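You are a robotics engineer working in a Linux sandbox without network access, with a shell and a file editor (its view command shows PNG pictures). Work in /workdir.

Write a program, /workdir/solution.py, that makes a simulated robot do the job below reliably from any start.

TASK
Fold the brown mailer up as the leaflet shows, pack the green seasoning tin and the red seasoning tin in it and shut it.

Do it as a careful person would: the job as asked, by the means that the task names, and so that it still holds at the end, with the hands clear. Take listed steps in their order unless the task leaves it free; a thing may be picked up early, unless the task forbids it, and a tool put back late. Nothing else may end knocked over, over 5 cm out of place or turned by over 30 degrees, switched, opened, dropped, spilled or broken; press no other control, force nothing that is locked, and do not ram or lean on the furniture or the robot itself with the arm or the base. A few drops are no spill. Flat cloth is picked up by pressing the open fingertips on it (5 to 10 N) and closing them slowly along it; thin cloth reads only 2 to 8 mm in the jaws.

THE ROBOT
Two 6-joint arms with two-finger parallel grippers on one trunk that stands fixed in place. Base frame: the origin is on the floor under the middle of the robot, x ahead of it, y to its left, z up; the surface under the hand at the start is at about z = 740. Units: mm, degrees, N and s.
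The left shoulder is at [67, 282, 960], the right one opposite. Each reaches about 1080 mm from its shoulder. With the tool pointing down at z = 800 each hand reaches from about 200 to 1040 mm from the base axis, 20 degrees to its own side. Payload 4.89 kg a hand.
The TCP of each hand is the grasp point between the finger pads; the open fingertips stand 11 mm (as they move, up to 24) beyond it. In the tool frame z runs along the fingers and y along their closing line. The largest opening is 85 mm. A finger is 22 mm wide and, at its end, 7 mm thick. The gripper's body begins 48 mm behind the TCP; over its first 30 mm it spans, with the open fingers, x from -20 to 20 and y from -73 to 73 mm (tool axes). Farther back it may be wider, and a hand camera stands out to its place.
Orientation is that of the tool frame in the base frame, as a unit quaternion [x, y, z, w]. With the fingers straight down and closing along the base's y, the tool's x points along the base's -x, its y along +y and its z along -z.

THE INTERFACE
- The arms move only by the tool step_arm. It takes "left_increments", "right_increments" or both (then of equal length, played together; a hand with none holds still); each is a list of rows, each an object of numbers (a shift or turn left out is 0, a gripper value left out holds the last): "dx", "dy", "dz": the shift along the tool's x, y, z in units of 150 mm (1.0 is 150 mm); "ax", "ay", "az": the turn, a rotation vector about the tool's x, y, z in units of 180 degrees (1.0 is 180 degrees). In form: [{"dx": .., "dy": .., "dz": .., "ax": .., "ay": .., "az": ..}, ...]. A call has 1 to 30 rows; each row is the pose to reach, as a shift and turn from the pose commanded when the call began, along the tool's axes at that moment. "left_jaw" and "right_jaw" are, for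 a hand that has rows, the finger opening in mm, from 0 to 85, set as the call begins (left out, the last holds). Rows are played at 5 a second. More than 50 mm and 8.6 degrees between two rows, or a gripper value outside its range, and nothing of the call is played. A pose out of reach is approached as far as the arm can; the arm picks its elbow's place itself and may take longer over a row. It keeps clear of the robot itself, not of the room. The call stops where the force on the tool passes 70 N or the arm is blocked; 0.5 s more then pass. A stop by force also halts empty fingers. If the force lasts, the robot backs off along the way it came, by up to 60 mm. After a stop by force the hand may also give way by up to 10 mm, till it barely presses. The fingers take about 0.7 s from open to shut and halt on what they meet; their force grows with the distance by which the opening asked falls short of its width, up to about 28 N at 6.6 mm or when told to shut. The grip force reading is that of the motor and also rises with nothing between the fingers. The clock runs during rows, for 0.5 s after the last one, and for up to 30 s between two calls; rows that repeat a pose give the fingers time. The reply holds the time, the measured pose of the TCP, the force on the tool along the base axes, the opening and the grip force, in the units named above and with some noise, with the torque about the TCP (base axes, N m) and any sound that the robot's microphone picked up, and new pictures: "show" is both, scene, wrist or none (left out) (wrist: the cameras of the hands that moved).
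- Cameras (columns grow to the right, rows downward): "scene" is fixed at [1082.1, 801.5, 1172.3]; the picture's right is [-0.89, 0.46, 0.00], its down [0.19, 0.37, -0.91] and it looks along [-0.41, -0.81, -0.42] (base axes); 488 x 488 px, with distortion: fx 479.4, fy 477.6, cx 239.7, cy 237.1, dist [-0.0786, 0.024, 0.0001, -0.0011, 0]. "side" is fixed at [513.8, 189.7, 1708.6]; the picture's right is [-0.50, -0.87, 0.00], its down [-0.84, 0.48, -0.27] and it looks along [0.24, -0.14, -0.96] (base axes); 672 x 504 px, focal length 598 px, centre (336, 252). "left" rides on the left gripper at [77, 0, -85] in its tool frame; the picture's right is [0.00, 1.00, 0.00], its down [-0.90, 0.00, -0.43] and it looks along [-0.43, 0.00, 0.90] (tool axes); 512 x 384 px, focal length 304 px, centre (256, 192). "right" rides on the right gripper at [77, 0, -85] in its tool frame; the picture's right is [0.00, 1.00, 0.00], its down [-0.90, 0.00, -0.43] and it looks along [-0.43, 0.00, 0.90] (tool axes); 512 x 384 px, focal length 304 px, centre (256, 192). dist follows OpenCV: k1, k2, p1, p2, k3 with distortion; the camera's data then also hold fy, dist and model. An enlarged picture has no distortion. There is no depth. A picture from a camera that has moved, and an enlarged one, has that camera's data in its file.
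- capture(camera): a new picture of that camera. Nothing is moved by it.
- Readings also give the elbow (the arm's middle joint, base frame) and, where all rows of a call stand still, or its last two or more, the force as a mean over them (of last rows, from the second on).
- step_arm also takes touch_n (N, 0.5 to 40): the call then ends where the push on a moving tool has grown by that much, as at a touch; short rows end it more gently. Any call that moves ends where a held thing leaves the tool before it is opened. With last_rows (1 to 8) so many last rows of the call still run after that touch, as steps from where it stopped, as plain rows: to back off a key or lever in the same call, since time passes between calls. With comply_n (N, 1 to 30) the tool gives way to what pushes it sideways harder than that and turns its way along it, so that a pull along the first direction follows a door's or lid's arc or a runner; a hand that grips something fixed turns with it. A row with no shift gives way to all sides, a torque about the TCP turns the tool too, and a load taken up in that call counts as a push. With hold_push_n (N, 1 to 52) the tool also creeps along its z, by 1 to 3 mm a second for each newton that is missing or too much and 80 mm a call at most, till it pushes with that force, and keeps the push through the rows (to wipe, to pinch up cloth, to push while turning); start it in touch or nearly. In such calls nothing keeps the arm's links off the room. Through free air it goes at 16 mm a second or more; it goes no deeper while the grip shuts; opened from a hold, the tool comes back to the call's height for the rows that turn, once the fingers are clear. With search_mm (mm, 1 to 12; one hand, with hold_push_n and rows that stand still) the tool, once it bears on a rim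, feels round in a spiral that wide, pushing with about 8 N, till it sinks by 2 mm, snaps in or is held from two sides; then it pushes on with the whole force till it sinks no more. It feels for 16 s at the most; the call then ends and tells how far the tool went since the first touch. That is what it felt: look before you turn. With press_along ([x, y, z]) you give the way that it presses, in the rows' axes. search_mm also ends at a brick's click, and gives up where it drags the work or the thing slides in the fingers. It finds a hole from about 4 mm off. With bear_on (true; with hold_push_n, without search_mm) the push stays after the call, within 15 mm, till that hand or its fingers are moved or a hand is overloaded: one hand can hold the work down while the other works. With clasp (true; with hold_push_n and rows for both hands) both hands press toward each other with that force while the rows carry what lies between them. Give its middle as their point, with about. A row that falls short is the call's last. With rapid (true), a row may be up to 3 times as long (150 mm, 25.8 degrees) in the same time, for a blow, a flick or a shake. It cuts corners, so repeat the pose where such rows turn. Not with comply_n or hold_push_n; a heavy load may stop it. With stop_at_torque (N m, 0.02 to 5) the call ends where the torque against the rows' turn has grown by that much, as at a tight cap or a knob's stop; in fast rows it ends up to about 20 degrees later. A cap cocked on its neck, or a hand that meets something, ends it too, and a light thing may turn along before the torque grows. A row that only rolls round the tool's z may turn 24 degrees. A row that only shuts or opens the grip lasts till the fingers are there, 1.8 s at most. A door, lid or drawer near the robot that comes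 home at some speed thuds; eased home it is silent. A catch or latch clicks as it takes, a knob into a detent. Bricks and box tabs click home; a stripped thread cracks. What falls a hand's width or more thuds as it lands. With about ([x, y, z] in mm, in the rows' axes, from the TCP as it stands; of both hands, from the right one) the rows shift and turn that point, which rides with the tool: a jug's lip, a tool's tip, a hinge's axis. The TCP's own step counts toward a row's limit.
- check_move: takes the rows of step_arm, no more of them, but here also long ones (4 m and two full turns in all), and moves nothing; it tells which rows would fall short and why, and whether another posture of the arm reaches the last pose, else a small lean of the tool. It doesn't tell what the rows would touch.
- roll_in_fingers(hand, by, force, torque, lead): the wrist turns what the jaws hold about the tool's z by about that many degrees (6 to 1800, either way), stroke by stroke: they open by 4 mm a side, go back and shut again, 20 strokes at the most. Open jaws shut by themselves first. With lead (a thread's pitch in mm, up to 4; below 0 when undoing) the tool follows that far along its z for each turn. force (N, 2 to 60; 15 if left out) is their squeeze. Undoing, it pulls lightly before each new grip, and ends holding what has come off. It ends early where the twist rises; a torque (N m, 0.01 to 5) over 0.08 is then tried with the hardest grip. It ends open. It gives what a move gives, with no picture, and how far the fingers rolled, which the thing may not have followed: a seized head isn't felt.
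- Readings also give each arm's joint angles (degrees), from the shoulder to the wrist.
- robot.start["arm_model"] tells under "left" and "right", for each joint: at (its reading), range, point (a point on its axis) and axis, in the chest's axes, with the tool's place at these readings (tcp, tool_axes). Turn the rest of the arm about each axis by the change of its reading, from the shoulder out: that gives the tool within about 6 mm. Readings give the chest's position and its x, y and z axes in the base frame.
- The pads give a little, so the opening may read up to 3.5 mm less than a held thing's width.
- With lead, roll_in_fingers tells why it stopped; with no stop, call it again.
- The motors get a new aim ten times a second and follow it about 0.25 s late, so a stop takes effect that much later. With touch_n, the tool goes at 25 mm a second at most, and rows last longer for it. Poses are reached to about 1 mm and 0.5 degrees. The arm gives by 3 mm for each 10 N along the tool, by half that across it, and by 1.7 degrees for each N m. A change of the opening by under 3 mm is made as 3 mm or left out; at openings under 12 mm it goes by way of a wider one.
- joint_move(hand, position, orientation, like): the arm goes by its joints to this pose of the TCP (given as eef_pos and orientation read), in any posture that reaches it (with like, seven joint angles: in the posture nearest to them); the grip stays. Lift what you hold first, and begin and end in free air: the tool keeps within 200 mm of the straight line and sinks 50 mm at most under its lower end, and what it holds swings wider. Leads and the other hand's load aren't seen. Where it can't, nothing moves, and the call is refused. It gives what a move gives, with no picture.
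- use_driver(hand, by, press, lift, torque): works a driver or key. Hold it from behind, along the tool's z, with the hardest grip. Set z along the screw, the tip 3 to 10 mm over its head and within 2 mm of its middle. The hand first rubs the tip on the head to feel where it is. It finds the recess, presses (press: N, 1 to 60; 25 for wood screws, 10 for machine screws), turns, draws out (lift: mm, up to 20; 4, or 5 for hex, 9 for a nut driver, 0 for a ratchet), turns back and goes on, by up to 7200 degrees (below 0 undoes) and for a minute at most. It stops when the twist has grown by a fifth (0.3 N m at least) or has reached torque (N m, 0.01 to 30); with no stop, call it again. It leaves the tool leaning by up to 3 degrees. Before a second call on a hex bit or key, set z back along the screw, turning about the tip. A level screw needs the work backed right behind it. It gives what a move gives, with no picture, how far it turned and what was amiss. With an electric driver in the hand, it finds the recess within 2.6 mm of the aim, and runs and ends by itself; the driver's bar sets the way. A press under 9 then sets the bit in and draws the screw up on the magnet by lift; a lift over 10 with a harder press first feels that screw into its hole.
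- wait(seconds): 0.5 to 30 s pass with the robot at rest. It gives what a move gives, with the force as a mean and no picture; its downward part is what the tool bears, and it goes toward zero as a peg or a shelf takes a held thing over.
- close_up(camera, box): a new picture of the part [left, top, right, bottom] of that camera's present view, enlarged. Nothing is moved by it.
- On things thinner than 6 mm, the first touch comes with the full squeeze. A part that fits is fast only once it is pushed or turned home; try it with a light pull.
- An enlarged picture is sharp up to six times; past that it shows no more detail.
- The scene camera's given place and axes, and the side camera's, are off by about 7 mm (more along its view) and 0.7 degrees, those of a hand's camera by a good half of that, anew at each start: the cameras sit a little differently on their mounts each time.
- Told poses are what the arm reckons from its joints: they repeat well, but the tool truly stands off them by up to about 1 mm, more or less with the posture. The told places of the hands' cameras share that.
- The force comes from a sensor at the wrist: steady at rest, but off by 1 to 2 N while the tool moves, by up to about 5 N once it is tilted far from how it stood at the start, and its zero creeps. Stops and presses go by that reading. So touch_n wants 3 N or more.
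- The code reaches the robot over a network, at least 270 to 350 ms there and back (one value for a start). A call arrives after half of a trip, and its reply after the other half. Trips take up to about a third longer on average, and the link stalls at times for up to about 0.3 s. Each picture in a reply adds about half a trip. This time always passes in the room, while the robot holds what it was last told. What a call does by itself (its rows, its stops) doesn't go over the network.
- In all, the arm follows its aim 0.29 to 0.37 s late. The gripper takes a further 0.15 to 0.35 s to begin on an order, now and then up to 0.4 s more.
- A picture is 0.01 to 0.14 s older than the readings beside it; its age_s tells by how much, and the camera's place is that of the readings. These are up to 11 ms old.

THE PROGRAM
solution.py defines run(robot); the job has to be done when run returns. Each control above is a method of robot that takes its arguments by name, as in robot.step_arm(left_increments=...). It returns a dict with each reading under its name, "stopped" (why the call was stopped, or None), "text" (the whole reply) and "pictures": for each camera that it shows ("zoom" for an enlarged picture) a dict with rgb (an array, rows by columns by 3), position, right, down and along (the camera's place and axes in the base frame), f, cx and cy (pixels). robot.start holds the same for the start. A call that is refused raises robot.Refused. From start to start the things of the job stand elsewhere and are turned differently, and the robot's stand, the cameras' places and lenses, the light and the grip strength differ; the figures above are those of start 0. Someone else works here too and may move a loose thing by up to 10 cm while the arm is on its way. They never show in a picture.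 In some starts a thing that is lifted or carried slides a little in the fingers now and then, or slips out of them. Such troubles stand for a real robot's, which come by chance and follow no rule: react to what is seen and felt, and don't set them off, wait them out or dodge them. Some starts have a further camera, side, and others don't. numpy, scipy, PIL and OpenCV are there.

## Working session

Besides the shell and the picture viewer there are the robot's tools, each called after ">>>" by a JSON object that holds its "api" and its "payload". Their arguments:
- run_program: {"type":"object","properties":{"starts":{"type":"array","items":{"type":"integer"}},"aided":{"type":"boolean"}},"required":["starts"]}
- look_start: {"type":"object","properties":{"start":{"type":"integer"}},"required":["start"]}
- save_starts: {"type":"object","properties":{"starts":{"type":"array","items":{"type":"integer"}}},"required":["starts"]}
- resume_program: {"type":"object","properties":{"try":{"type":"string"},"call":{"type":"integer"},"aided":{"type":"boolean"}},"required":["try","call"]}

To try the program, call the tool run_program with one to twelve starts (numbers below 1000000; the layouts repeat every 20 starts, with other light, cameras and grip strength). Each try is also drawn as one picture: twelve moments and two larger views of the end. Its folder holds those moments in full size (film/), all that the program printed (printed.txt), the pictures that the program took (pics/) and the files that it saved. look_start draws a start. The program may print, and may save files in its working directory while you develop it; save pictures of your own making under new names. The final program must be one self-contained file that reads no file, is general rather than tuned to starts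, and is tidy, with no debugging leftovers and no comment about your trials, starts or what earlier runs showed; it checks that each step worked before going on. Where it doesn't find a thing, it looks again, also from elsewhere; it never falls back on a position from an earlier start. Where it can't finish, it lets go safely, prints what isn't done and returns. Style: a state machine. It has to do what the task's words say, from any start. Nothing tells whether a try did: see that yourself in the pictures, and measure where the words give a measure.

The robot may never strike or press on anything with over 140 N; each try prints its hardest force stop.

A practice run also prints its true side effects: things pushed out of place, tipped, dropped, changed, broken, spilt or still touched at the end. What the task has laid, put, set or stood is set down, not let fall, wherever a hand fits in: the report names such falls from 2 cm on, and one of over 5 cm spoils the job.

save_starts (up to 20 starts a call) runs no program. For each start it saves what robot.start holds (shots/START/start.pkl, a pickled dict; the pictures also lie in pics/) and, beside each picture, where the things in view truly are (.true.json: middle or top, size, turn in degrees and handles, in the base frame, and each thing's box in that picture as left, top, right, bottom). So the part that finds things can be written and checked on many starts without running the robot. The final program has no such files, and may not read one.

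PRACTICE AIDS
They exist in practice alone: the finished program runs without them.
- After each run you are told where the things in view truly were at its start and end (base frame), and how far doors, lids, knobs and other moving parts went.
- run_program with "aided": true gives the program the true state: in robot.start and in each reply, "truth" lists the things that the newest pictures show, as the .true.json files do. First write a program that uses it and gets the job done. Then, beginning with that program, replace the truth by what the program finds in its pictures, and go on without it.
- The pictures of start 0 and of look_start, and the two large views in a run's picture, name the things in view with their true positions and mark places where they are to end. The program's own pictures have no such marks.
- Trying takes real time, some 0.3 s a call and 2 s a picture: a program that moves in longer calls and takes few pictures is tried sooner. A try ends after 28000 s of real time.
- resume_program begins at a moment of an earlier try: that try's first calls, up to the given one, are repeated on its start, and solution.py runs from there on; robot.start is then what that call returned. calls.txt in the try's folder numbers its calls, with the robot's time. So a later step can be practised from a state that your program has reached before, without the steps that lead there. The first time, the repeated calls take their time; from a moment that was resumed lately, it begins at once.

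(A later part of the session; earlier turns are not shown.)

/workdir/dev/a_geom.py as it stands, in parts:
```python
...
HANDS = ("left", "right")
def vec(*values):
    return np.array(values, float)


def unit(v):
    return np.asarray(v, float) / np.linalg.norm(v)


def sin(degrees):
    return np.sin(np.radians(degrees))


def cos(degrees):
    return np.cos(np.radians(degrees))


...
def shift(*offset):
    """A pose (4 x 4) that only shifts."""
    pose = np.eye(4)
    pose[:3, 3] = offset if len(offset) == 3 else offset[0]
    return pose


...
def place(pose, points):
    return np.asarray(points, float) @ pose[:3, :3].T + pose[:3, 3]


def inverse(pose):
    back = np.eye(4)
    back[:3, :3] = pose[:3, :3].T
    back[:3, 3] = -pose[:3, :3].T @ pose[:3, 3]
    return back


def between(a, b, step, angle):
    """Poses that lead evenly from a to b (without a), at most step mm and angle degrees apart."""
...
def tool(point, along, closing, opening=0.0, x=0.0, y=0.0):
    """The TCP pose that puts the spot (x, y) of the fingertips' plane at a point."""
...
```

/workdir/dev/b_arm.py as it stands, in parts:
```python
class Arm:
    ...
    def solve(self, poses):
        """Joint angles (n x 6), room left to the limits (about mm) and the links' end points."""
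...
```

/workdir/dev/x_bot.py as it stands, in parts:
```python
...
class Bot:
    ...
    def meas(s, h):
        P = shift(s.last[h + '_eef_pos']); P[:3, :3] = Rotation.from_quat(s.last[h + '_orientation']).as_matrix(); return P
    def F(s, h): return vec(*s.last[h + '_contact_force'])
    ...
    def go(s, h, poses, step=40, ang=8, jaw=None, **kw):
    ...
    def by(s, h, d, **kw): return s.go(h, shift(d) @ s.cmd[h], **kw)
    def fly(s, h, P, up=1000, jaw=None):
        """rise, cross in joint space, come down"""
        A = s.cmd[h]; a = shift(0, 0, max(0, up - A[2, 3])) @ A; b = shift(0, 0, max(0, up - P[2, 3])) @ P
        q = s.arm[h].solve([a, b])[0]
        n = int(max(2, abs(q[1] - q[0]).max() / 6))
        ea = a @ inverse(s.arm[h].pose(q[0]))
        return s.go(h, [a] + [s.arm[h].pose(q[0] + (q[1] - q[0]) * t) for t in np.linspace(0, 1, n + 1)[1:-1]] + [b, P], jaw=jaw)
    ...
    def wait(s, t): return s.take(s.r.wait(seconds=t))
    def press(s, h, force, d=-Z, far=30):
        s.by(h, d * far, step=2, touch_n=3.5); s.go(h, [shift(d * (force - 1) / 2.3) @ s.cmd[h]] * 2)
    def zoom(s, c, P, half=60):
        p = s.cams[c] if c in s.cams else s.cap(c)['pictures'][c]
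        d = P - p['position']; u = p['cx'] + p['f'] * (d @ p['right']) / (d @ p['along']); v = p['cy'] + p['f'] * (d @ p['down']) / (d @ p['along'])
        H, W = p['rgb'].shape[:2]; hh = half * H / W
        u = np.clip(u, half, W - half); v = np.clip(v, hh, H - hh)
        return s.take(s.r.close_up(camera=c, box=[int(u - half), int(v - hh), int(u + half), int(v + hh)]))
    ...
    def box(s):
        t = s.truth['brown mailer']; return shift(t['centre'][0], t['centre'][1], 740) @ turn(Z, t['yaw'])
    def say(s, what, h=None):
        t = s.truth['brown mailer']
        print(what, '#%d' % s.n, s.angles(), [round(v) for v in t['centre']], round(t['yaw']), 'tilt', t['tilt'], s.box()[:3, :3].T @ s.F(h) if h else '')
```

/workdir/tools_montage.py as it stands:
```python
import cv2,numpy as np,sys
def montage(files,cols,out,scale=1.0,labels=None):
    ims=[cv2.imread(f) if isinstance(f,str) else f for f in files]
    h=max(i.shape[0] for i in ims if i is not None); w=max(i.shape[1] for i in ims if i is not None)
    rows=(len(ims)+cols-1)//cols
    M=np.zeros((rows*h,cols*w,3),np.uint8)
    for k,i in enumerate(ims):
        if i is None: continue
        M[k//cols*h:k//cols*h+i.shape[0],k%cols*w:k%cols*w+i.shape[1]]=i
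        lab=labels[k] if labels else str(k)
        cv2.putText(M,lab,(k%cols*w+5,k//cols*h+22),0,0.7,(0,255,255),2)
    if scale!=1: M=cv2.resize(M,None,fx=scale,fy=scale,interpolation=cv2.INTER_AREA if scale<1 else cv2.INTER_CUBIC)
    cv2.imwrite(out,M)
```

```bash
cd /workdir && ls && cat mk.sh && cat dev/a_geom.py dev/x_bot.py dev/e8.py
```

```text
dev
mk.sh
pics
runs
shots
solution.py
start0
tmp
tools_montage.py
v.py
#!/bin/bash
# experiment build: geometry + arm + dev bot + given experiment files
cd /workdir
python3 - "$@" <<'P'
import pickle,sys
d=pickle.load(open('shots/0/start.pkl','rb'))
s=open('dev/a_geom.py').read()+open('dev/b_arm.py').read()+'START='+repr({k:d[k] for k in('arm_model','chest position')})+'\n'+open('dev/x_bot.py').read()
for f in sys.argv[1:]: s+=open('dev/'+f+'.py').read()
open('solution.py','w').write(s)
P
python3 -c "import solution"
import time

import cv2
import numpy as np
from scipy.spatial.transform import Rotation

X, Y, Z = np.eye(3)
HANDS = ("left", "right")


def vec(*values):
    return np.array(values, float)


def unit(v):
    return np.asarray(v, float) / np.linalg.norm(v)


def sin(degrees):
    return np.sin(np.radians(degrees))


def cos(degrees):
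    return np.cos(np.radians(degrees))


def wrap(degrees):
    return (degrees + 180.0) % 360.0 - 180.0


def other(hand):
    return "right" if hand == "left" else "left"


def shift(*offset):
    """A pose (4 x 4) that only shifts."""
    pose = np.eye(4)
    pose[:3, 3] = offset if len(offset) == 3 else offset[0]
    return pose


def turn(axis, degrees, point=(0.0, 0.0, 0.0)):
    """A pose that turns about an axis through a point."""
    x, y, z = unit(axis)
    cross = np.array([[0, -z, y], [z, 0, -x], [-y, x, 0]])
    pose = np.eye(4)
    pose[:3, :3] += sin(degrees) * cross + (1 - cos(degrees)) * cross @ cross
    pose[:3, 3] = np.asarray(point, float) - pose[:3, :3] @ point
    return pose


def place(pose, points):
    return np.asarray(points, float) @ pose[:3, :3].T + pose[:3, 3]


def inverse(pose):
    back = np.eye(4)
    back[:3, :3] = pose[:3, :3].T
    back[:3, 3] = -pose[:3, :3].T @ pose[:3, 3]
    return back


def between(a, b, step, angle):
    """Poses that lead evenly from a to b (without a), at most step mm and angle degrees apart."""
    spin = Rotation.from_matrix(a[:3, :3].T @ b[:3, :3]).as_rotvec()
    span = b[:3, 3] - a[:3, 3]
    count = int(np.ceil(max(np.linalg.norm(span) / step, np.degrees(np.linalg.norm(spin)) / angle, 0.5)))
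    poses = []
    for part in np.arange(1, count + 1) / count:
        pose = shift(a[:3, 3] + span * part)
        pose[:3, :3] = a[:3, :3] @ Rotation.from_rotvec(spin * part).as_matrix()
        poses.append(pose)
    return poses


def tip_reach(opening):
    """How far the fingertips stand beyond the TCP at this opening."""
    return 24.2 - 57.0 * (0.9949 - np.sqrt(1 - (opening / 114.0 - 0.101) ** 2))


def tool(point, along, closing, opening=0.0, x=0.0, y=0.0):
    """The TCP pose that puts the spot (x, y) of the fingertips' plane at a point."""
    along = unit(along)
    closing = unit(np.asarray(closing, float) - along * np.dot(closing, along))
    pose = np.eye(4)
    pose[:3, :3] = np.column_stack([np.cross(closing, along), closing, along])
    pose[:3, 3] = np.asarray(point, float) - pose[:3, :3] @ vec(x, y, tip_reach(opening))
    return pose


np.set_printoptions(precision=1, suppress=True, linewidth=200)
class Bot:
    def __init__(s, robot):
        s.r = robot; s.truth = {}; s.cams = {}; s.n = 0; s.fresh = []
        s.take(robot.start)
        s.cmd = {h: s.meas(h) for h in HANDS}
        s.arm = {h: Arm(START, h) for h in HANDS}
    def take(s, r):
        s.last = r; s.n += 1
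        s.cams.update(r.get('pictures', {}))
        if 'truth' in r:
            s.fresh = r['truth']
            for t in r['truth']: s.truth[t['name']] = t
        return r
    def meas(s, h):
        P = shift(s.last[h + '_eef_pos']); P[:3, :3] = Rotation.from_quat(s.last[h + '_orientation']).as_matrix(); return P
    def F(s, h): return vec(*s.last[h + '_contact_force'])
    def rows(s, h, poses):
        out = []
        for P in poses:
            D = inverse(s.cmd[h]) @ P
            out.append(dict(zip(('dx', 'dy', 'dz', 'ax', 'ay', 'az'), map(float, (*D[:3, 3] / 150, *Rotation.from_matrix(D[:3, :3]).as_rotvec() / np.pi)))))
        return out
    def go(s, h, poses, step=40, ang=8, jaw=None, **kw):
        if isinstance(poses, np.ndarray) and poses.ndim == 2: poses = [poses]
        pts = []; a = s.cmd[h]
        for P in poses: pts += between(a, P, step, ang); a = P
        q, room, _ = s.arm[h].solve(pts)
        if room.min() < 3: print('?? room', h, room.min().round(), q[room.argmin()])
        while pts:
            part, pts = pts[:30], pts[30:]
            a = {h + '_increments': s.rows(h, part)}; a.update(kw)
            if jaw is not None: a[h + '_jaw'] = float(jaw)
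            r = s.take(s.r.step_arm(**a))
            extra = [l for l in r['text'].split('\n') if not l.startswith(('clock', 'left_', 'right_', 'chest', 'left joints', 'right joints'))]
            if extra and 'as much as was asked' not in extra[0]: print('!!', s.n, h, extra)
            if r['stopped'] or 'hold_push_n' in kw or 'out of reach' in r['text']:
                s.cmd[h] = s.meas(h)
                if r['stopped']: break
            else: s.cmd[h] = part[-1]
        return r
    def by(s, h, d, **kw): return s.go(h, shift(d) @ s.cmd[h], **kw)
    def fly(s, h, P, up=1000, jaw=None):
        """rise, cross in joint space, come down"""
        A = s.cmd[h]; a = shift(0, 0, max(0, up - A[2, 3])) @ A; b = shift(0, 0, max(0, up - P[2, 3])) @ P
        q = s.arm[h].solve([a, b])[0]
        n = int(max(2, abs(q[1] - q[0]).max() / 6))
        ea = a @ inverse(s.arm[h].pose(q[0]))
        return s.go(h, [a] + [s.arm[h].pose(q[0] + (q[1] - q[0]) * t) for t in np.linspace(0, 1, n + 1)[1:-1]] + [b, P], jaw=jaw)
    def jaw(s, h, w, n=3, **kw): return s.go(h, [s.cmd[h]] * n, jaw=w, **kw)
    def cap(s, c): return s.take(s.r.capture(camera=c))
    def wait(s, t): return s.take(s.r.wait(seconds=t))
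    def press(s, h, force, d=-Z, far=30):
        s.by(h, d * far, step=2, touch_n=3.5); s.go(h, [shift(d * (force - 1) / 2.3) @ s.cmd[h]] * 2)
    def zoom(s, c, P, half=60):
        p = s.cams[c] if c in s.cams else s.cap(c)['pictures'][c]
        d = P - p['position']; u = p['cx'] + p['f'] * (d @ p['right']) / (d @ p['along']); v = p['cy'] + p['f'] * (d @ p['down']) / (d @ p['along'])
        H, W = p['rgb'].shape[:2]; hh = half * H / W
        u = np.clip(u, half, W - half); v = np.clip(v, hh, H - hh)
        return s.take(s.r.close_up(camera=c, box=[int(u - half), int(v - hh), int(u + half), int(v + hh)]))
    def angles(s):
        short = lambda n: ''.join(w[0].upper() if w in ('left', 'right') else w[:2] for w in n[13:].split())
        return ' '.join('%s=%.0f' % (short(t['name']), t['now']) for t in sorted(s.fresh, key=lambda t: t['name']) if 'now' in t and abs(t['now']) > 1.5)
    def box(s):
        t = s.truth['brown mailer']; return shift(t['centre'][0], t['centre'][1], 740) @ turn(Z, t['yaw'])
    def say(s, what, h=None):
        t = s.truth['brown mailer']
        print(what, '#%d' % s.n, s.angles(), [round(v) for v in t['centre']], round(t['yaw']), 'tilt', t['tilt'], s.box()[:3, :3].T @ s.F(h) if h else '')
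def run(robot):
    b=Bot(robot); B=b.box(); c=B[:3,3]
    b.fly('left',B@tool((0,20,15),-Z,-X,80),jaw=80); b.press('left',10)
    b.go('left',shift(-25,55,0)@b.cmd['left'],step=10); b.say('dragged','left')
    b.by('left',Z*60); B=b.box()
    b.fly('left',B@tool((40,-125,15),-Z,-X,0,x=11),up=850,jaw=0)
    b.fly('right',B@tool((40,30,15),(-0.1,-0.6,-0.8),-X),jaw=0); b.press('right',20); b.say('held','right')
    b.press('left',2); b.say('down','left')
    M=B[:3,:3]
    b.by('left',M@Y*11,step=2); b.say('pushed','left')
    for t in (0.5,0.5,2,5): b.wait(t); b.say('wait','left'); print(place(inverse(B),b.meas('left')[:3,3]))
    b.by('left',M@Y*2,step=2); b.say('pushed','left'); print(place(inverse(B),b.meas('left')[:3,3]))
    for k in range(4):
        b.by('left',M@vec(0,1+k,5),step=2); b.say('lift','left')
```

```bash
cd /workdir && cat dev/b_arm.py && cat v.py && ls runs && cat tmp/tab.py
```

```text
class Arm:
    """Kinematics of one arm in its elbow-up posture."""

    def __init__(self, start, hand):
        model = start["arm_model"][hand]
        points = np.array(model["point"]) + start["chest position"]
        normal = vec(*model["axis"][1])
        self.side = 1.0 if hand == "left" else -1.0
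        self.base = points[0]
        self.limits = np.delete(np.array(model["range"]), 2, axis=0)
        in_plane = points - np.outer((points - self.base) @ normal, normal)
        self.upper = np.linalg.norm(in_plane[3] - in_plane[1])
        self.fore = np.linalg.norm(in_plane[4] - in_plane[3])
        self.offset = (points[6] - self.base) @ normal
        tcp = vec(*model["tcp"]) + start["chest position"]
        along = np.cross(normal, model["axis"][5]) * self.side
        self.length = (tcp - points[5]) @ along
        self.wrist = (tcp - points[5]) @ vec(*model["axis"][5]) * self.side

    def solve(self, poses):
        """Joint angles (n x 6), room left to the limits (about mm) and the links' end points."""
        poses = np.asarray(poses).reshape(-1, 4, 4)
        along = poses[:, :3, 2]
        centre = poses[:, :3, 3] - self.length * along - self.base
        radius = np.maximum(np.hypot(centre[:, 0], centre[:, 1]), abs(self.offset) + 1e-6)
        heading = np.arctan2(centre[:, 1], centre[:, 0]) - np.arcsin(self.offset / radius)
        out = np.stack([np.cos(heading), np.sin(heading), 0 * heading], 1)
        normal = np.cross(Z, out)
        link = np.cross(along, normal)
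        link /= np.linalg.norm(link, axis=1, keepdims=True) + 1e-9
        wrist = centre - self.wrist * link
        r, h = (wrist * out).sum(1), wrist[:, 2]
        span = np.hypot(r, h)
        bend = np.arccos(np.clip((span ** 2 - self.upper ** 2 - self.fore ** 2) / (2 * self.upper * self.fore), -1, 1))
        lean = np.arctan2(r, h) - np.arctan2(self.fore * np.sin(bend), self.upper + self.fore * np.cos(bend))
        pitch = np.arctan2(link[:, 2], (link * out).sum(1))
        swing = np.arccos(np.clip(-self.side * (along * normal).sum(1), -1, 1))
        x_axis = poses[:, :3, 0]
        roll = self.side * np.arctan2((np.cross(link, x_axis) * along).sum(1), -(link * x_axis).sum(1))
        joints = np.degrees(np.stack([-self.side * heading, lean, bend, lean + bend + pitch, swing, roll], 1))
        slack = np.minimum(joints - self.limits[:, 0], self.limits[:, 1] - joints)
        slack[:, 2] = self.limits[2, 1] - joints[:, 2]
        slack[:, 4] = 75.0 - abs(joints[:, 4] - 90.0)
        room = np.min([2.5 * slack.min(1), self.upper + self.fore - span, radius - 260.0], axis=0)
        elbow = self.upper * (np.sin(lean)[:, None] * out + np.cos(lean)[:, None] * Z)
        aside = self.offset * normal
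        links = np.stack([aside, elbow + aside, elbow, wrist - aside, wrist, centre], 1) + self.base
        return joints, room, links

    def pose(self, joints):
        q = joints
        pose = shift(self.base) @ turn(Z, -self.side * q[0]) @ turn(Y, q[1]) @ shift(0, 0, self.upper)
        pose = pose @ turn(Y, q[2]) @ shift(0, self.offset, self.fore) @ turn(Y, -q[3]) @ shift(self.wrist, 0, 0)
        return pose @ turn(X, self.side * (q[4] - 90)) @ turn(Y, 180) @ turn(Z, -self.side * q[5]) @ shift(0, 0, self.length)


import sys,glob,os
from tools_montage import montage
run=sorted(glob.glob('runs/*'))[-1] if len(sys.argv)<2 or sys.argv[1]=='-' else sorted(glob.glob('runs/'+sys.argv[1]+'*'))[-1]
pat=sys.argv[2] if len(sys.argv)>2 else 'zoom'
cols=int(sys.argv[3]) if len(sys.argv)>3 else 4
sc=float(sys.argv[4]) if len(sys.argv)>4 else 0.7
f=sorted(glob.glob(run+'/pics/*'+pat+'*.png')+glob.glob(run+'/*'+pat+'*.png'))
if len(sys.argv)>5: f=eval('f['+sys.argv[5]+']')
if os.path.exists('tmp/m.png'): os.remove('tmp/m.png')
montage(f,min(cols,len(f)),'tmp/m.png',sc,[os.path.basename(x)[:-4] for x in f]); print(run,len(f))
002_start14
003_start11
004_start11
005_start11
006_start11
007_start11
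008_start11
009_start11
010_start11
011_start11
012_start11
import json,glob,pickle,numpy as np
for s in range(20):
    T={}
    tins=[]
    for f in glob.glob(f'shots/{s}/pics/*.true.json'):
        for t in json.load(open(f))['things']:
            if t['name']=='seasoning tin':
                if t['centre'] not in [x['centre'] for x in tins]: tins.append(t)
            else: T[t['name']]=t
    d=pickle.load(open(f'shots/{s}/start.pkl','rb'))
    m=T['brown mailer']
    print(s,m['centre'],m['size'],m['yaw'],'| tins',[(t['centre'],t['yaw'],t['size']) for t in tins],'|',d['left_eef_pos'],d['right_eef_pos'],list(d['pictures']), d['chest position'])
    if s==0: print(list(T))
    allnames=globals().setdefault('allnames',set()); allnames|=set(T)
print(allnames)
```

>>> {"api": "run_program", "payload": {"starts": [11], "aided": true}}

```text
start 11: the program ran to its end; ended at 51 s after 21 calls; force stops 0; side effects: gift box is still touched; picture: runs/013_start11/film.png
truly, at the start (base frame, mm): brown mailer middle [760.0, 51.0, 741.0], turned -156.0 degrees; seasoning tin middle [537.0, -138.0, 756.0], turned -166.0 degrees; brown mailer inside top [762.0, 47.0, 743.0], turned -156.0 degrees; seasoning tin middle [562.0, -235.0, 756.0], turned -166.0 degrees; brown mailer front wall middle [726.0, 129.0, 741.0], turned to 0.0 degrees (shut 90.0, open 0.0); prep board middle [550.0, -187.0, 743.0], turned -166.0 degrees; brown mailer left front ear middle [831.0, 173.0, 741.0], turned to -0.0 degrees (shut 90.0, open 0.0); brown mailer right front ear middle [622.0, 83.0, 741.0], turned to -0.0 degrees (shut 90.0, open 0.0); brown mailer left outer wall middle [875.0, 101.0, 741.0], turned to -0.0 degrees (shut 90.0, open 0.0);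 brown mailer right lid wing middle [731.0, -147.0, 741.0], turned to 0.0 degrees (shut 90.0, open 0.0); brown mailer right outer wall middle [645.0, 1.0, 741.0], turned to -0.0 degrees (shut 90.0, open 0.0); brown mailer left wall top middle [907.0, 115.0, 741.0], turned to 0.0 degrees (shut 90.0, open 0.0); brown mailer right wall top middle [613.0, -13.0, 741.0], turned to 0.0 degrees (shut 90.0, open 0.0); brown mailer right back ear middle [689.0, -72.0, 741.0], turned to 0.0 degrees (shut 90.0, open 0.0); brown mailer left inner wall middle [938.0, 128.0, 741.0], turned to 0.0 degrees (shut 90.0, open 0.0); brown mailer right inner wall middle [582.0, -27.0, 741.0], turned to 0.0 degrees (shut 90.0, open 0.0)
truly, at the end (base frame, mm): brown mailer middle [740.0, 97.0, 741.0], turned -156.0 degrees; seasoning tin middle [537.0, -138.0, 756.0], turned -166.0 degrees; brown mailer inside top [742.0, 93.0, 743.0], turned -156.0 degrees; seasoning tin middle [562.0, -235.0, 756.0], turned -166.0 degrees; brown mailer front wall middle [706.0, 175.0, 741.0], turned to -0.0 degrees (shut 90.0, open 0.0); brown mailer back wall middle [774.0, 18.0, 741.0], turned to -0.0 degrees (shut 90.0, open 0.0); brown mailer right front ear middle [602.0, 129.0, 742.0], turned to 0.0 degrees (shut 90.0, open 0.0); brown mailer right back ear middle [670.0, -26.0, 742.0], turned to 0.0 degrees (shut 90.0, open 0.0); brown mailer right outer wall middle [626.0, 47.0, 742.0], turned to 0.0 degrees (shut 90.0, open 0.0); brown mailer right wall top middle [594.0, 33.0, 742.0], turned to -0.0 degrees (shut 90.0, open 0.0); brown mailer lid middle [808.0, -58.0, 741.0], turned to 0.0 degrees (shut 90.0, open 0.0); brown mailer right lid wing middle [712.0, -101.0, 742.0], turned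 to 0.0 degrees (shut 90.0, open 0.0); brown mailer right inner wall middle [562.0, 19.0, 742.0], turned to -0.0 degrees (shut 90.0, open 0.0); brown mailer left front ear middle [811.0, 220.0, 742.0], turned to 0.0 degrees (shut 90.0, open 0.0); brown mailer left back ear middle [878.0, 65.0, 742.0], turned to 0.0 degrees (shut 90.0, open 0.0); brown mailer left outer wall middle [855.0, 147.0, 742.0], turned to 0.0 degrees (shut 90.0, open 0.0)
truly, parts that move: brown mailer front wall turns from 90 (shut) to 0 (open) degrees: 0 at the start, 0 to 0 on the way, -0 at the end; brown mailer left front ear turns from 90 (shut) to 0 (open) degrees: -0 at the start, -0 to -0 on the way, 0 at the end; brown mailer right front ear turns from 90 (shut) to 0 (open) degrees: -0 at the start, -0 to -0 on the way, 0 at the end; brown mailer left outer wall turns from 90 (shut) to 0 (open) degrees: -0 at the start, -0 to -0 on the way, 0 at the end; brown mailer right lid wing turns from 90 (shut) to 0 (open) degrees: 0 at the start, 0 to 0 on the way, 0 at the end; brown mailer right outer wall turns from 90 (shut) to 0 (open) degrees: -0 at the start, -0 to -0 on the way, 0 at the end; brown mailer left wall top turns from 90 (shut) to 0 (open) degrees: 0 at the start, 0 to 0 on the way, -0 at the end; brown mailer right wall top turns from 90 (shut) to 0 (open) degrees: 0 at the start, 0 to 0 on the way, -0 at the end
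dragged #5  [740, 97, 741] -156 tilt 0 [1.  2.2 7.3]
!! 6 left ['stopped in row 2 (left hand): the held thing left the tool; the commanded pose is now the measured one']
held #10  [740, 97, 741] -156 tilt 0 [ 3.6  0.9 16.2]
down #12  [740, 97, 742] -156 tilt 0 [ 0.3 -0.9  3.2]
pushed #13  [740, 97, 741] -156 tilt 0 [ 0.4 -1.9  3.2]
wait #14  [740, 97, 742] -156 tilt 0 [ 0.2 -1.7  3.3]
[  39.9 -103.9   27.2]
wait #15  [740, 97, 742] -156 tilt 0 [ 0.4 -1.9  3.4]
[  39.9 -103.9   27.2]
wait #16  [740, 97, 742] -156 tilt 0 [ 0.2 -1.7  3.2]
[  39.9 -103.9   27.2]
wait #17  [740, 97, 742] -156 tilt 0 [ 0.2 -2.1  3.1]
[  39.9 -103.9   27.2]
pushed #18  [740, 97, 741] -156 tilt 0 [-0.1 -1.8  3.2]
[  40.1 -101.7   27.2]
lift #19  [740, 97, 742] -156 tilt 0 [ 0.4 -0.4  0. ]
lift #20  [740, 97, 741] -156 tilt 0 [0.3 0.1 0.6]
lift #21  [740, 97, 741] -156 tilt 0 [ 0.4 -0.7  0.3]
lift #22  [740, 97, 741] -156 tilt 0 [ 0.2 -0.4  0.2]
```

View /workdir/start0/pics/000_side.png

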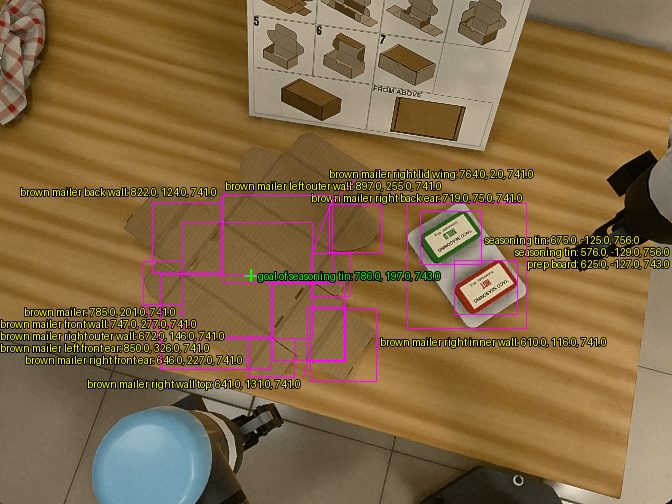

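```bash
cd /workdir
python3 - <<'E'
import re
s=open('dev/x_bot.py').read()
s=s.replace("""                if r['stopped']: break
""","""                if r['stopped'] and 'left the tool' in r['text'] and 'touch_n' not in kw: pts = between(s.cmd[h], a_end, step, ang)
                elif r['stopped']: break
""").replace("        q, room, _ = s.arm[h].solve(pts)\n","        q, room, _ = s.arm[h].solve(pts); a_end = pts[-1]\n")
open('dev/x_bot.py','w').write(s)
E
cat > dev/p1.py <<'E'
L,R=HANDS
def rel(b,h,B): return place(inverse(B),b.meas(h)[:3,3])
def hold(b,B,x=190,tilt=50,force=25):
    P=B@tool((x,0,18),(-sin(tilt),0,-cos(tilt)),Y,70,x=-11)
    b.fly(R,P,jaw=70); b.press(R,force); b.say('held',R)
def side_face(B,point,push,opening,cam=-1,lean=0):
    """vertical hand whose x face looks along push; cam=+1 camera leads"""
    push=unit(push); along=-Z*cos(lean)+push*sin(lean)
    closing=np.cross(along,push*cam)
    return B@tool(point,along,closing,opening,x=11*cam)
def arc(hinge,out,length,th,r2=None,lag=12):
    """tip corner for a vertical pusher at wall angle th"""
    n=out*sin(th)-Z*cos(th); d=out*cos(th)+Z*sin(th)
    if th<=90:
        p=hinge+d*length+n*1.5
        return p-Z*lag*np.clip((th-30)/60,0,1)
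    return hinge+d*(length-lag)+n*1.5
def find_edge(b,B,edge,push,opening,cam=-1,up=900):
    b.fly(L,side_face(B,edge-push*8+Z*12,push,opening,cam),up=up,jaw=opening)
    b.by(L,-Z*25,step=2,touch_n=3.5); b.wait(0.5); f=b.F(L)[2]; P=b.meas(L)
    b.go(L,[shift(0,0,f/2.3*0+0.2)@P]*2); b.say('down f=%.1f'%f,L); print(rel(b,L,B))
    b.by(L,B[:3,:3]@push*16,step=1.5,touch_n=3); b.wait(0.5); b.say('edge',L); print(rel(b,L,B))
E
cat > dev/e9.py <<'E'
def run(robot):
    b=Bot(robot); B=b.box()
    b.fly(L,B@tool((0,20,15),-Z,-X,80),jaw=80); b.press(L,10)
    b.go(L,shift(-35,75,0)@b.cmd[L],step=10); b.say('dragged',L)
    b.by(L,Z*60); B=b.box(); M=B[:3,:3]
    b.fly(L,side_face(B,(0,-130,120),Y,50),up=850,jaw=50)
    hold(b,B); B=b.box()
    find_edge(b,B,vec(45,-117,0),Y,40,up=800)
    H=vec(45,-54,1.5); P0=b.meas(L); p0=arc(H,-Y,63,0)
    off=P0[:3,3]-side_face(B,p0,Y,40)[:3,3]; print('off',M.T@off)
    def at(th,pre=0): return shift(off+M@Y*pre)@side_face(B,arc(H,-Y,63,th),Y,40)
    b.go(L,[at(0,1)]*2); b.say('pre',L)
    for seg in ([2,4,7,10],[15,20,25,30],[40,50,60],[70,80,90],[100,110,120],[130,140,148],):
        b.go(L,[at(t,1) for t in seg]+[at(seg[-1],1)]*5); b.say('th %d'%seg[-1],L)
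    b.zoom('scene',B[:3,3],70)
    b.go(L,[at(t) for t in range(140,55,-8)]); b.say('back',L)
    b.by(L,Z*80); b.say('free',L); b.zoom('scene',B[:3,3],70)
E
./mk.sh p1 e9
```

```text
(no output)
```

>>> {"api": "run_program", "payload": {"starts": [11], "aided": true}}

```text
start 11: the program ran to its end; ended at 67 s after 28 calls; force stops 0; side effects: gift box right inner is still touched; picture: runs/014_start11/film.png
truly, at the start (base frame, mm): brown mailer middle [760.0, 51.0, 741.0], turned -156.0 degrees; seasoning tin middle [537.0, -138.0, 756.0], turned -166.0 degrees; brown mailer inside top [762.0, 47.0, 743.0], turned -156.0 degrees; seasoning tin middle [562.0, -235.0, 756.0], turned -166.0 degrees; brown mailer front wall middle [726.0, 129.0, 741.0], turned to 0.0 degrees (shut 90.0, open 0.0); prep board middle [550.0, -187.0, 743.0], turned -166.0 degrees; brown mailer left front ear middle [831.0, 173.0, 741.0], turned to -0.0 degrees (shut 90.0, open 0.0); brown mailer right front ear middle [622.0, 83.0, 741.0], turned to -0.0 degrees (shut 90.0, open 0.0); brown mailer left outer wall middle [875.0, 101.0, 741.0], turned to -0.0 degrees (shut 90.0, open 0.0); brown mailer right lid wing middle [731.0, -147.0, 741.0], turned to 0.0 degrees (shut 90.0, open 0.0); brown mailer right outer wall middle [645.0, 1.0, 741.0], turned to -0.0 degrees (shut 90.0, open 0.0); brown mailer left wall top middle [907.0, 115.0, 741.0], turned to 0.0 degrees (shut 90.0, open 0.0); brown mailer right wall top middle [613.0, -13.0, 741.0], turned to 0.0 degrees (shut 90.0, open 0.0); brown mailer right back ear middle [689.0, -72.0, 741.0], turned to 0.0 degrees (shut 90.0, open 0.0); brown mailer left inner wall middle [938.0, 128.0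, 741.0], turned to 0.0 degrees (shut 90.0, open 0.0); brown mailer right inner wall middle [582.0, -27.0, 741.0], turned to 0.0 degrees (shut 90.0, open 0.0)
truly, at the end (base frame, mm): brown mailer middle [733.0, 111.0, 742.0], turned -158.0 degrees; seasoning tin middle [537.0, -138.0, 756.0], turned -166.0 degrees; brown mailer inside top [735.0, 107.0, 743.0], turned -158.0 degrees; seasoning tin middle [562.0, -235.0, 756.0], turned -166.0 degrees; brown mailer right inner wall middle [554.0, 37.0, 741.0], turned to 0.1 degrees (shut 90.0, open 0.0); brown mailer right wall top middle [585.0, 50.0, 742.0], turned to 0.3 degrees (shut 90.0, open 0.0); brown mailer right outer wall middle [618.0, 63.0, 742.0], turned to -0.5 degrees (shut 90.0, open 0.0); brown mailer right front ear middle [596.0, 146.0, 743.0], turned to 0.1 degrees (shut 90.0, open 0.0); brown mailer right back ear middle [660.0, -10.0, 742.0], turned to 0.1 degrees (shut 90.0, open 0.0); brown mailer front wall middle [701.0, 190.0, 742.0], turned to 1.1 degrees (shut 90.0, open 0.0); brown mailer right lid wing middle [700.0, -86.0, 742.0], turned to 0.0 degrees (shut 90.0, open 0.0); brown mailer left front ear middle [807.0, 231.0, 742.0], turned to 0.0 degrees (shut 90.0, open 0.0); brown mailer back wall middle [766.0, 31.0, 742.0], turned to -0.0 degrees (shut 90.0, open 0.0); prep board middle [550.0, -187.0, 743.0], turned -166.0 degrees; brown mailer left outer wall middle [849.0, 158.0, 742.0], turned to 0.2 degrees (shut 90.0, open 0.0); brown mailer lid middle [797.0, -46.0, 742.0], turned to 0.0 degrees (shut 90.0, open 0.0)
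truly, parts that move: brown mailer front wall turns from 90 (shut) to 0 (open) degrees: 0 at the start, -0.1 to 2 on the way, 1.1 at the end; brown mailer left front ear turns from 90 (shut) to 0 (open) degrees: -0 at the start, -0 to -0 on the way, 0 at the end; brown mailer right front ear turns from 90 (shut) to 0 (open) degrees: -0 at the start, -0 to 0.1 on the way, 0.1 at the end; brown mailer left outer wall turns from 90 (shut) to 0 (open) degrees: -0 at the start, -0 to 0.2 on the way, 0.2 at the end; brown mailer right lid wing turns from 90 (shut) to 0 (open) degrees: 0 at the start, 0 to 0 on the way, 0 at the end; brown mailer right outer wall turns from 90 (shut) to 0 (open) degrees: -0 at the start, -1.3 to -0 on the way, -0.5 at the end; brown mailer left wall top turns from 90 (shut) to 0 (open) degrees: 0 at the start, 0 to 0 on the way, -0 at the end; brown mailer right wall top turns from 90 (shut) to 0 (open) degrees: 0 at the start, -0.1 to 0.3 on the way, 0.3 at the end
dragged #5  [731, 115, 741] -156 tilt 0 [0.3 3.5 7.5]
!! 6 left ['stopped in row 2 (left hand): the held thing left the tool; the commanded pose is now the measured one']
held #12  [731, 116, 742] -156 tilt 0 [ 2.5  2.  21. ]
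down f=0.8 #16  [731, 116, 742] -156 tilt 0 [ 0.1 -0.5  0.7]
[  45.8 -135.9    9.9]
edge #18  [731, 115, 742] -156 tilt 0 [ 0.1 -0.8  0. ]
[  46.3 -128.1    9.9]
off [  1.3  -0.1 -12.8]
pre #19  [732, 115, 742] -157 tilt 0 [-0.  -2.2  1.2]
th 10 #20 frwa=2 [732, 113, 742] -157 tilt 0 [-0.7 -1.3 -0.3]
th 30 #21  [733, 111, 742] -158 tilt 0 [-0.  -0.1  0.1]
th 60 #22  [733, 111, 742] -158 tilt 0 [ 0.2 -0.4  0. ]
th 90 #23  [733, 111, 742] -158 tilt 0 [-0.2 -0.7  0.2]
th 120 #24  [733, 111, 742] -158 tilt 0 [ 0.1 -0.7  0.4]
th 148 #25  [733, 111, 742] -158 tilt 0 [ 0.2 -0.2  0.6]
back #27  [733, 111, 742] -158 tilt 0 [ 0.   0.  -0.1]
free #28  [733, 111, 742] -158 tilt 0 [ 0.5 -0.2 -0.1]
```

```bash
cd /workdir && ls runs/014_start11 runs/014_start11/film runs/014_start11/pics && cat runs/014_start11/calls.txt | cut -c1-150 | head -40
```

```text
runs/014_start11:
calls.txt
film
film.png
pics
printed.txt
solution.py

runs/014_start11/film:
00_0s.png
01_5s.png
02_12s.png
03_17s.png
04_25s.png
05_31s.png
06_42s.png
07_48s.png
08_53s.png
09_59s.png
10_65s.png
11_67s.png

runs/014_start11/pics:
000_left.json
000_left.png
000_right.json
000_right.png
000_scene.json
000_scene.png
000_side.json
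000_side.png
035_zoom.json
035_zoom.png
039_zoom.json
039_zoom.png
1 5.2 s step_arm
2 7.9 s step_arm
3 9.3 s step_arm
4 12.1 s step_arm
5 13.3 s step_arm
6 14.5 s step_arm
7 17.1 s step_arm
8 24.6 s step_arm
9 26.6 s step_arm
10 29.5 s step_arm
11 30.9 s step_arm
12 33.2 s step_arm
13 36.9 s step_arm
14 38.2 s wait
15 39.7 s step_arm
16 42.3 s step_arm
17 43.7 s wait
18 45.1 s step_arm
19 48.0 s step_arm
20 50.8 s step_arm
21 53.4 s step_arm
22 56.0 s step_arm
23 58.6 s step_arm
24 61.2 s step_arm
25 61.6 s close_up
26 64.9 s step_arm
27 66.3 s step_arm
28 66.7 s close_up
```

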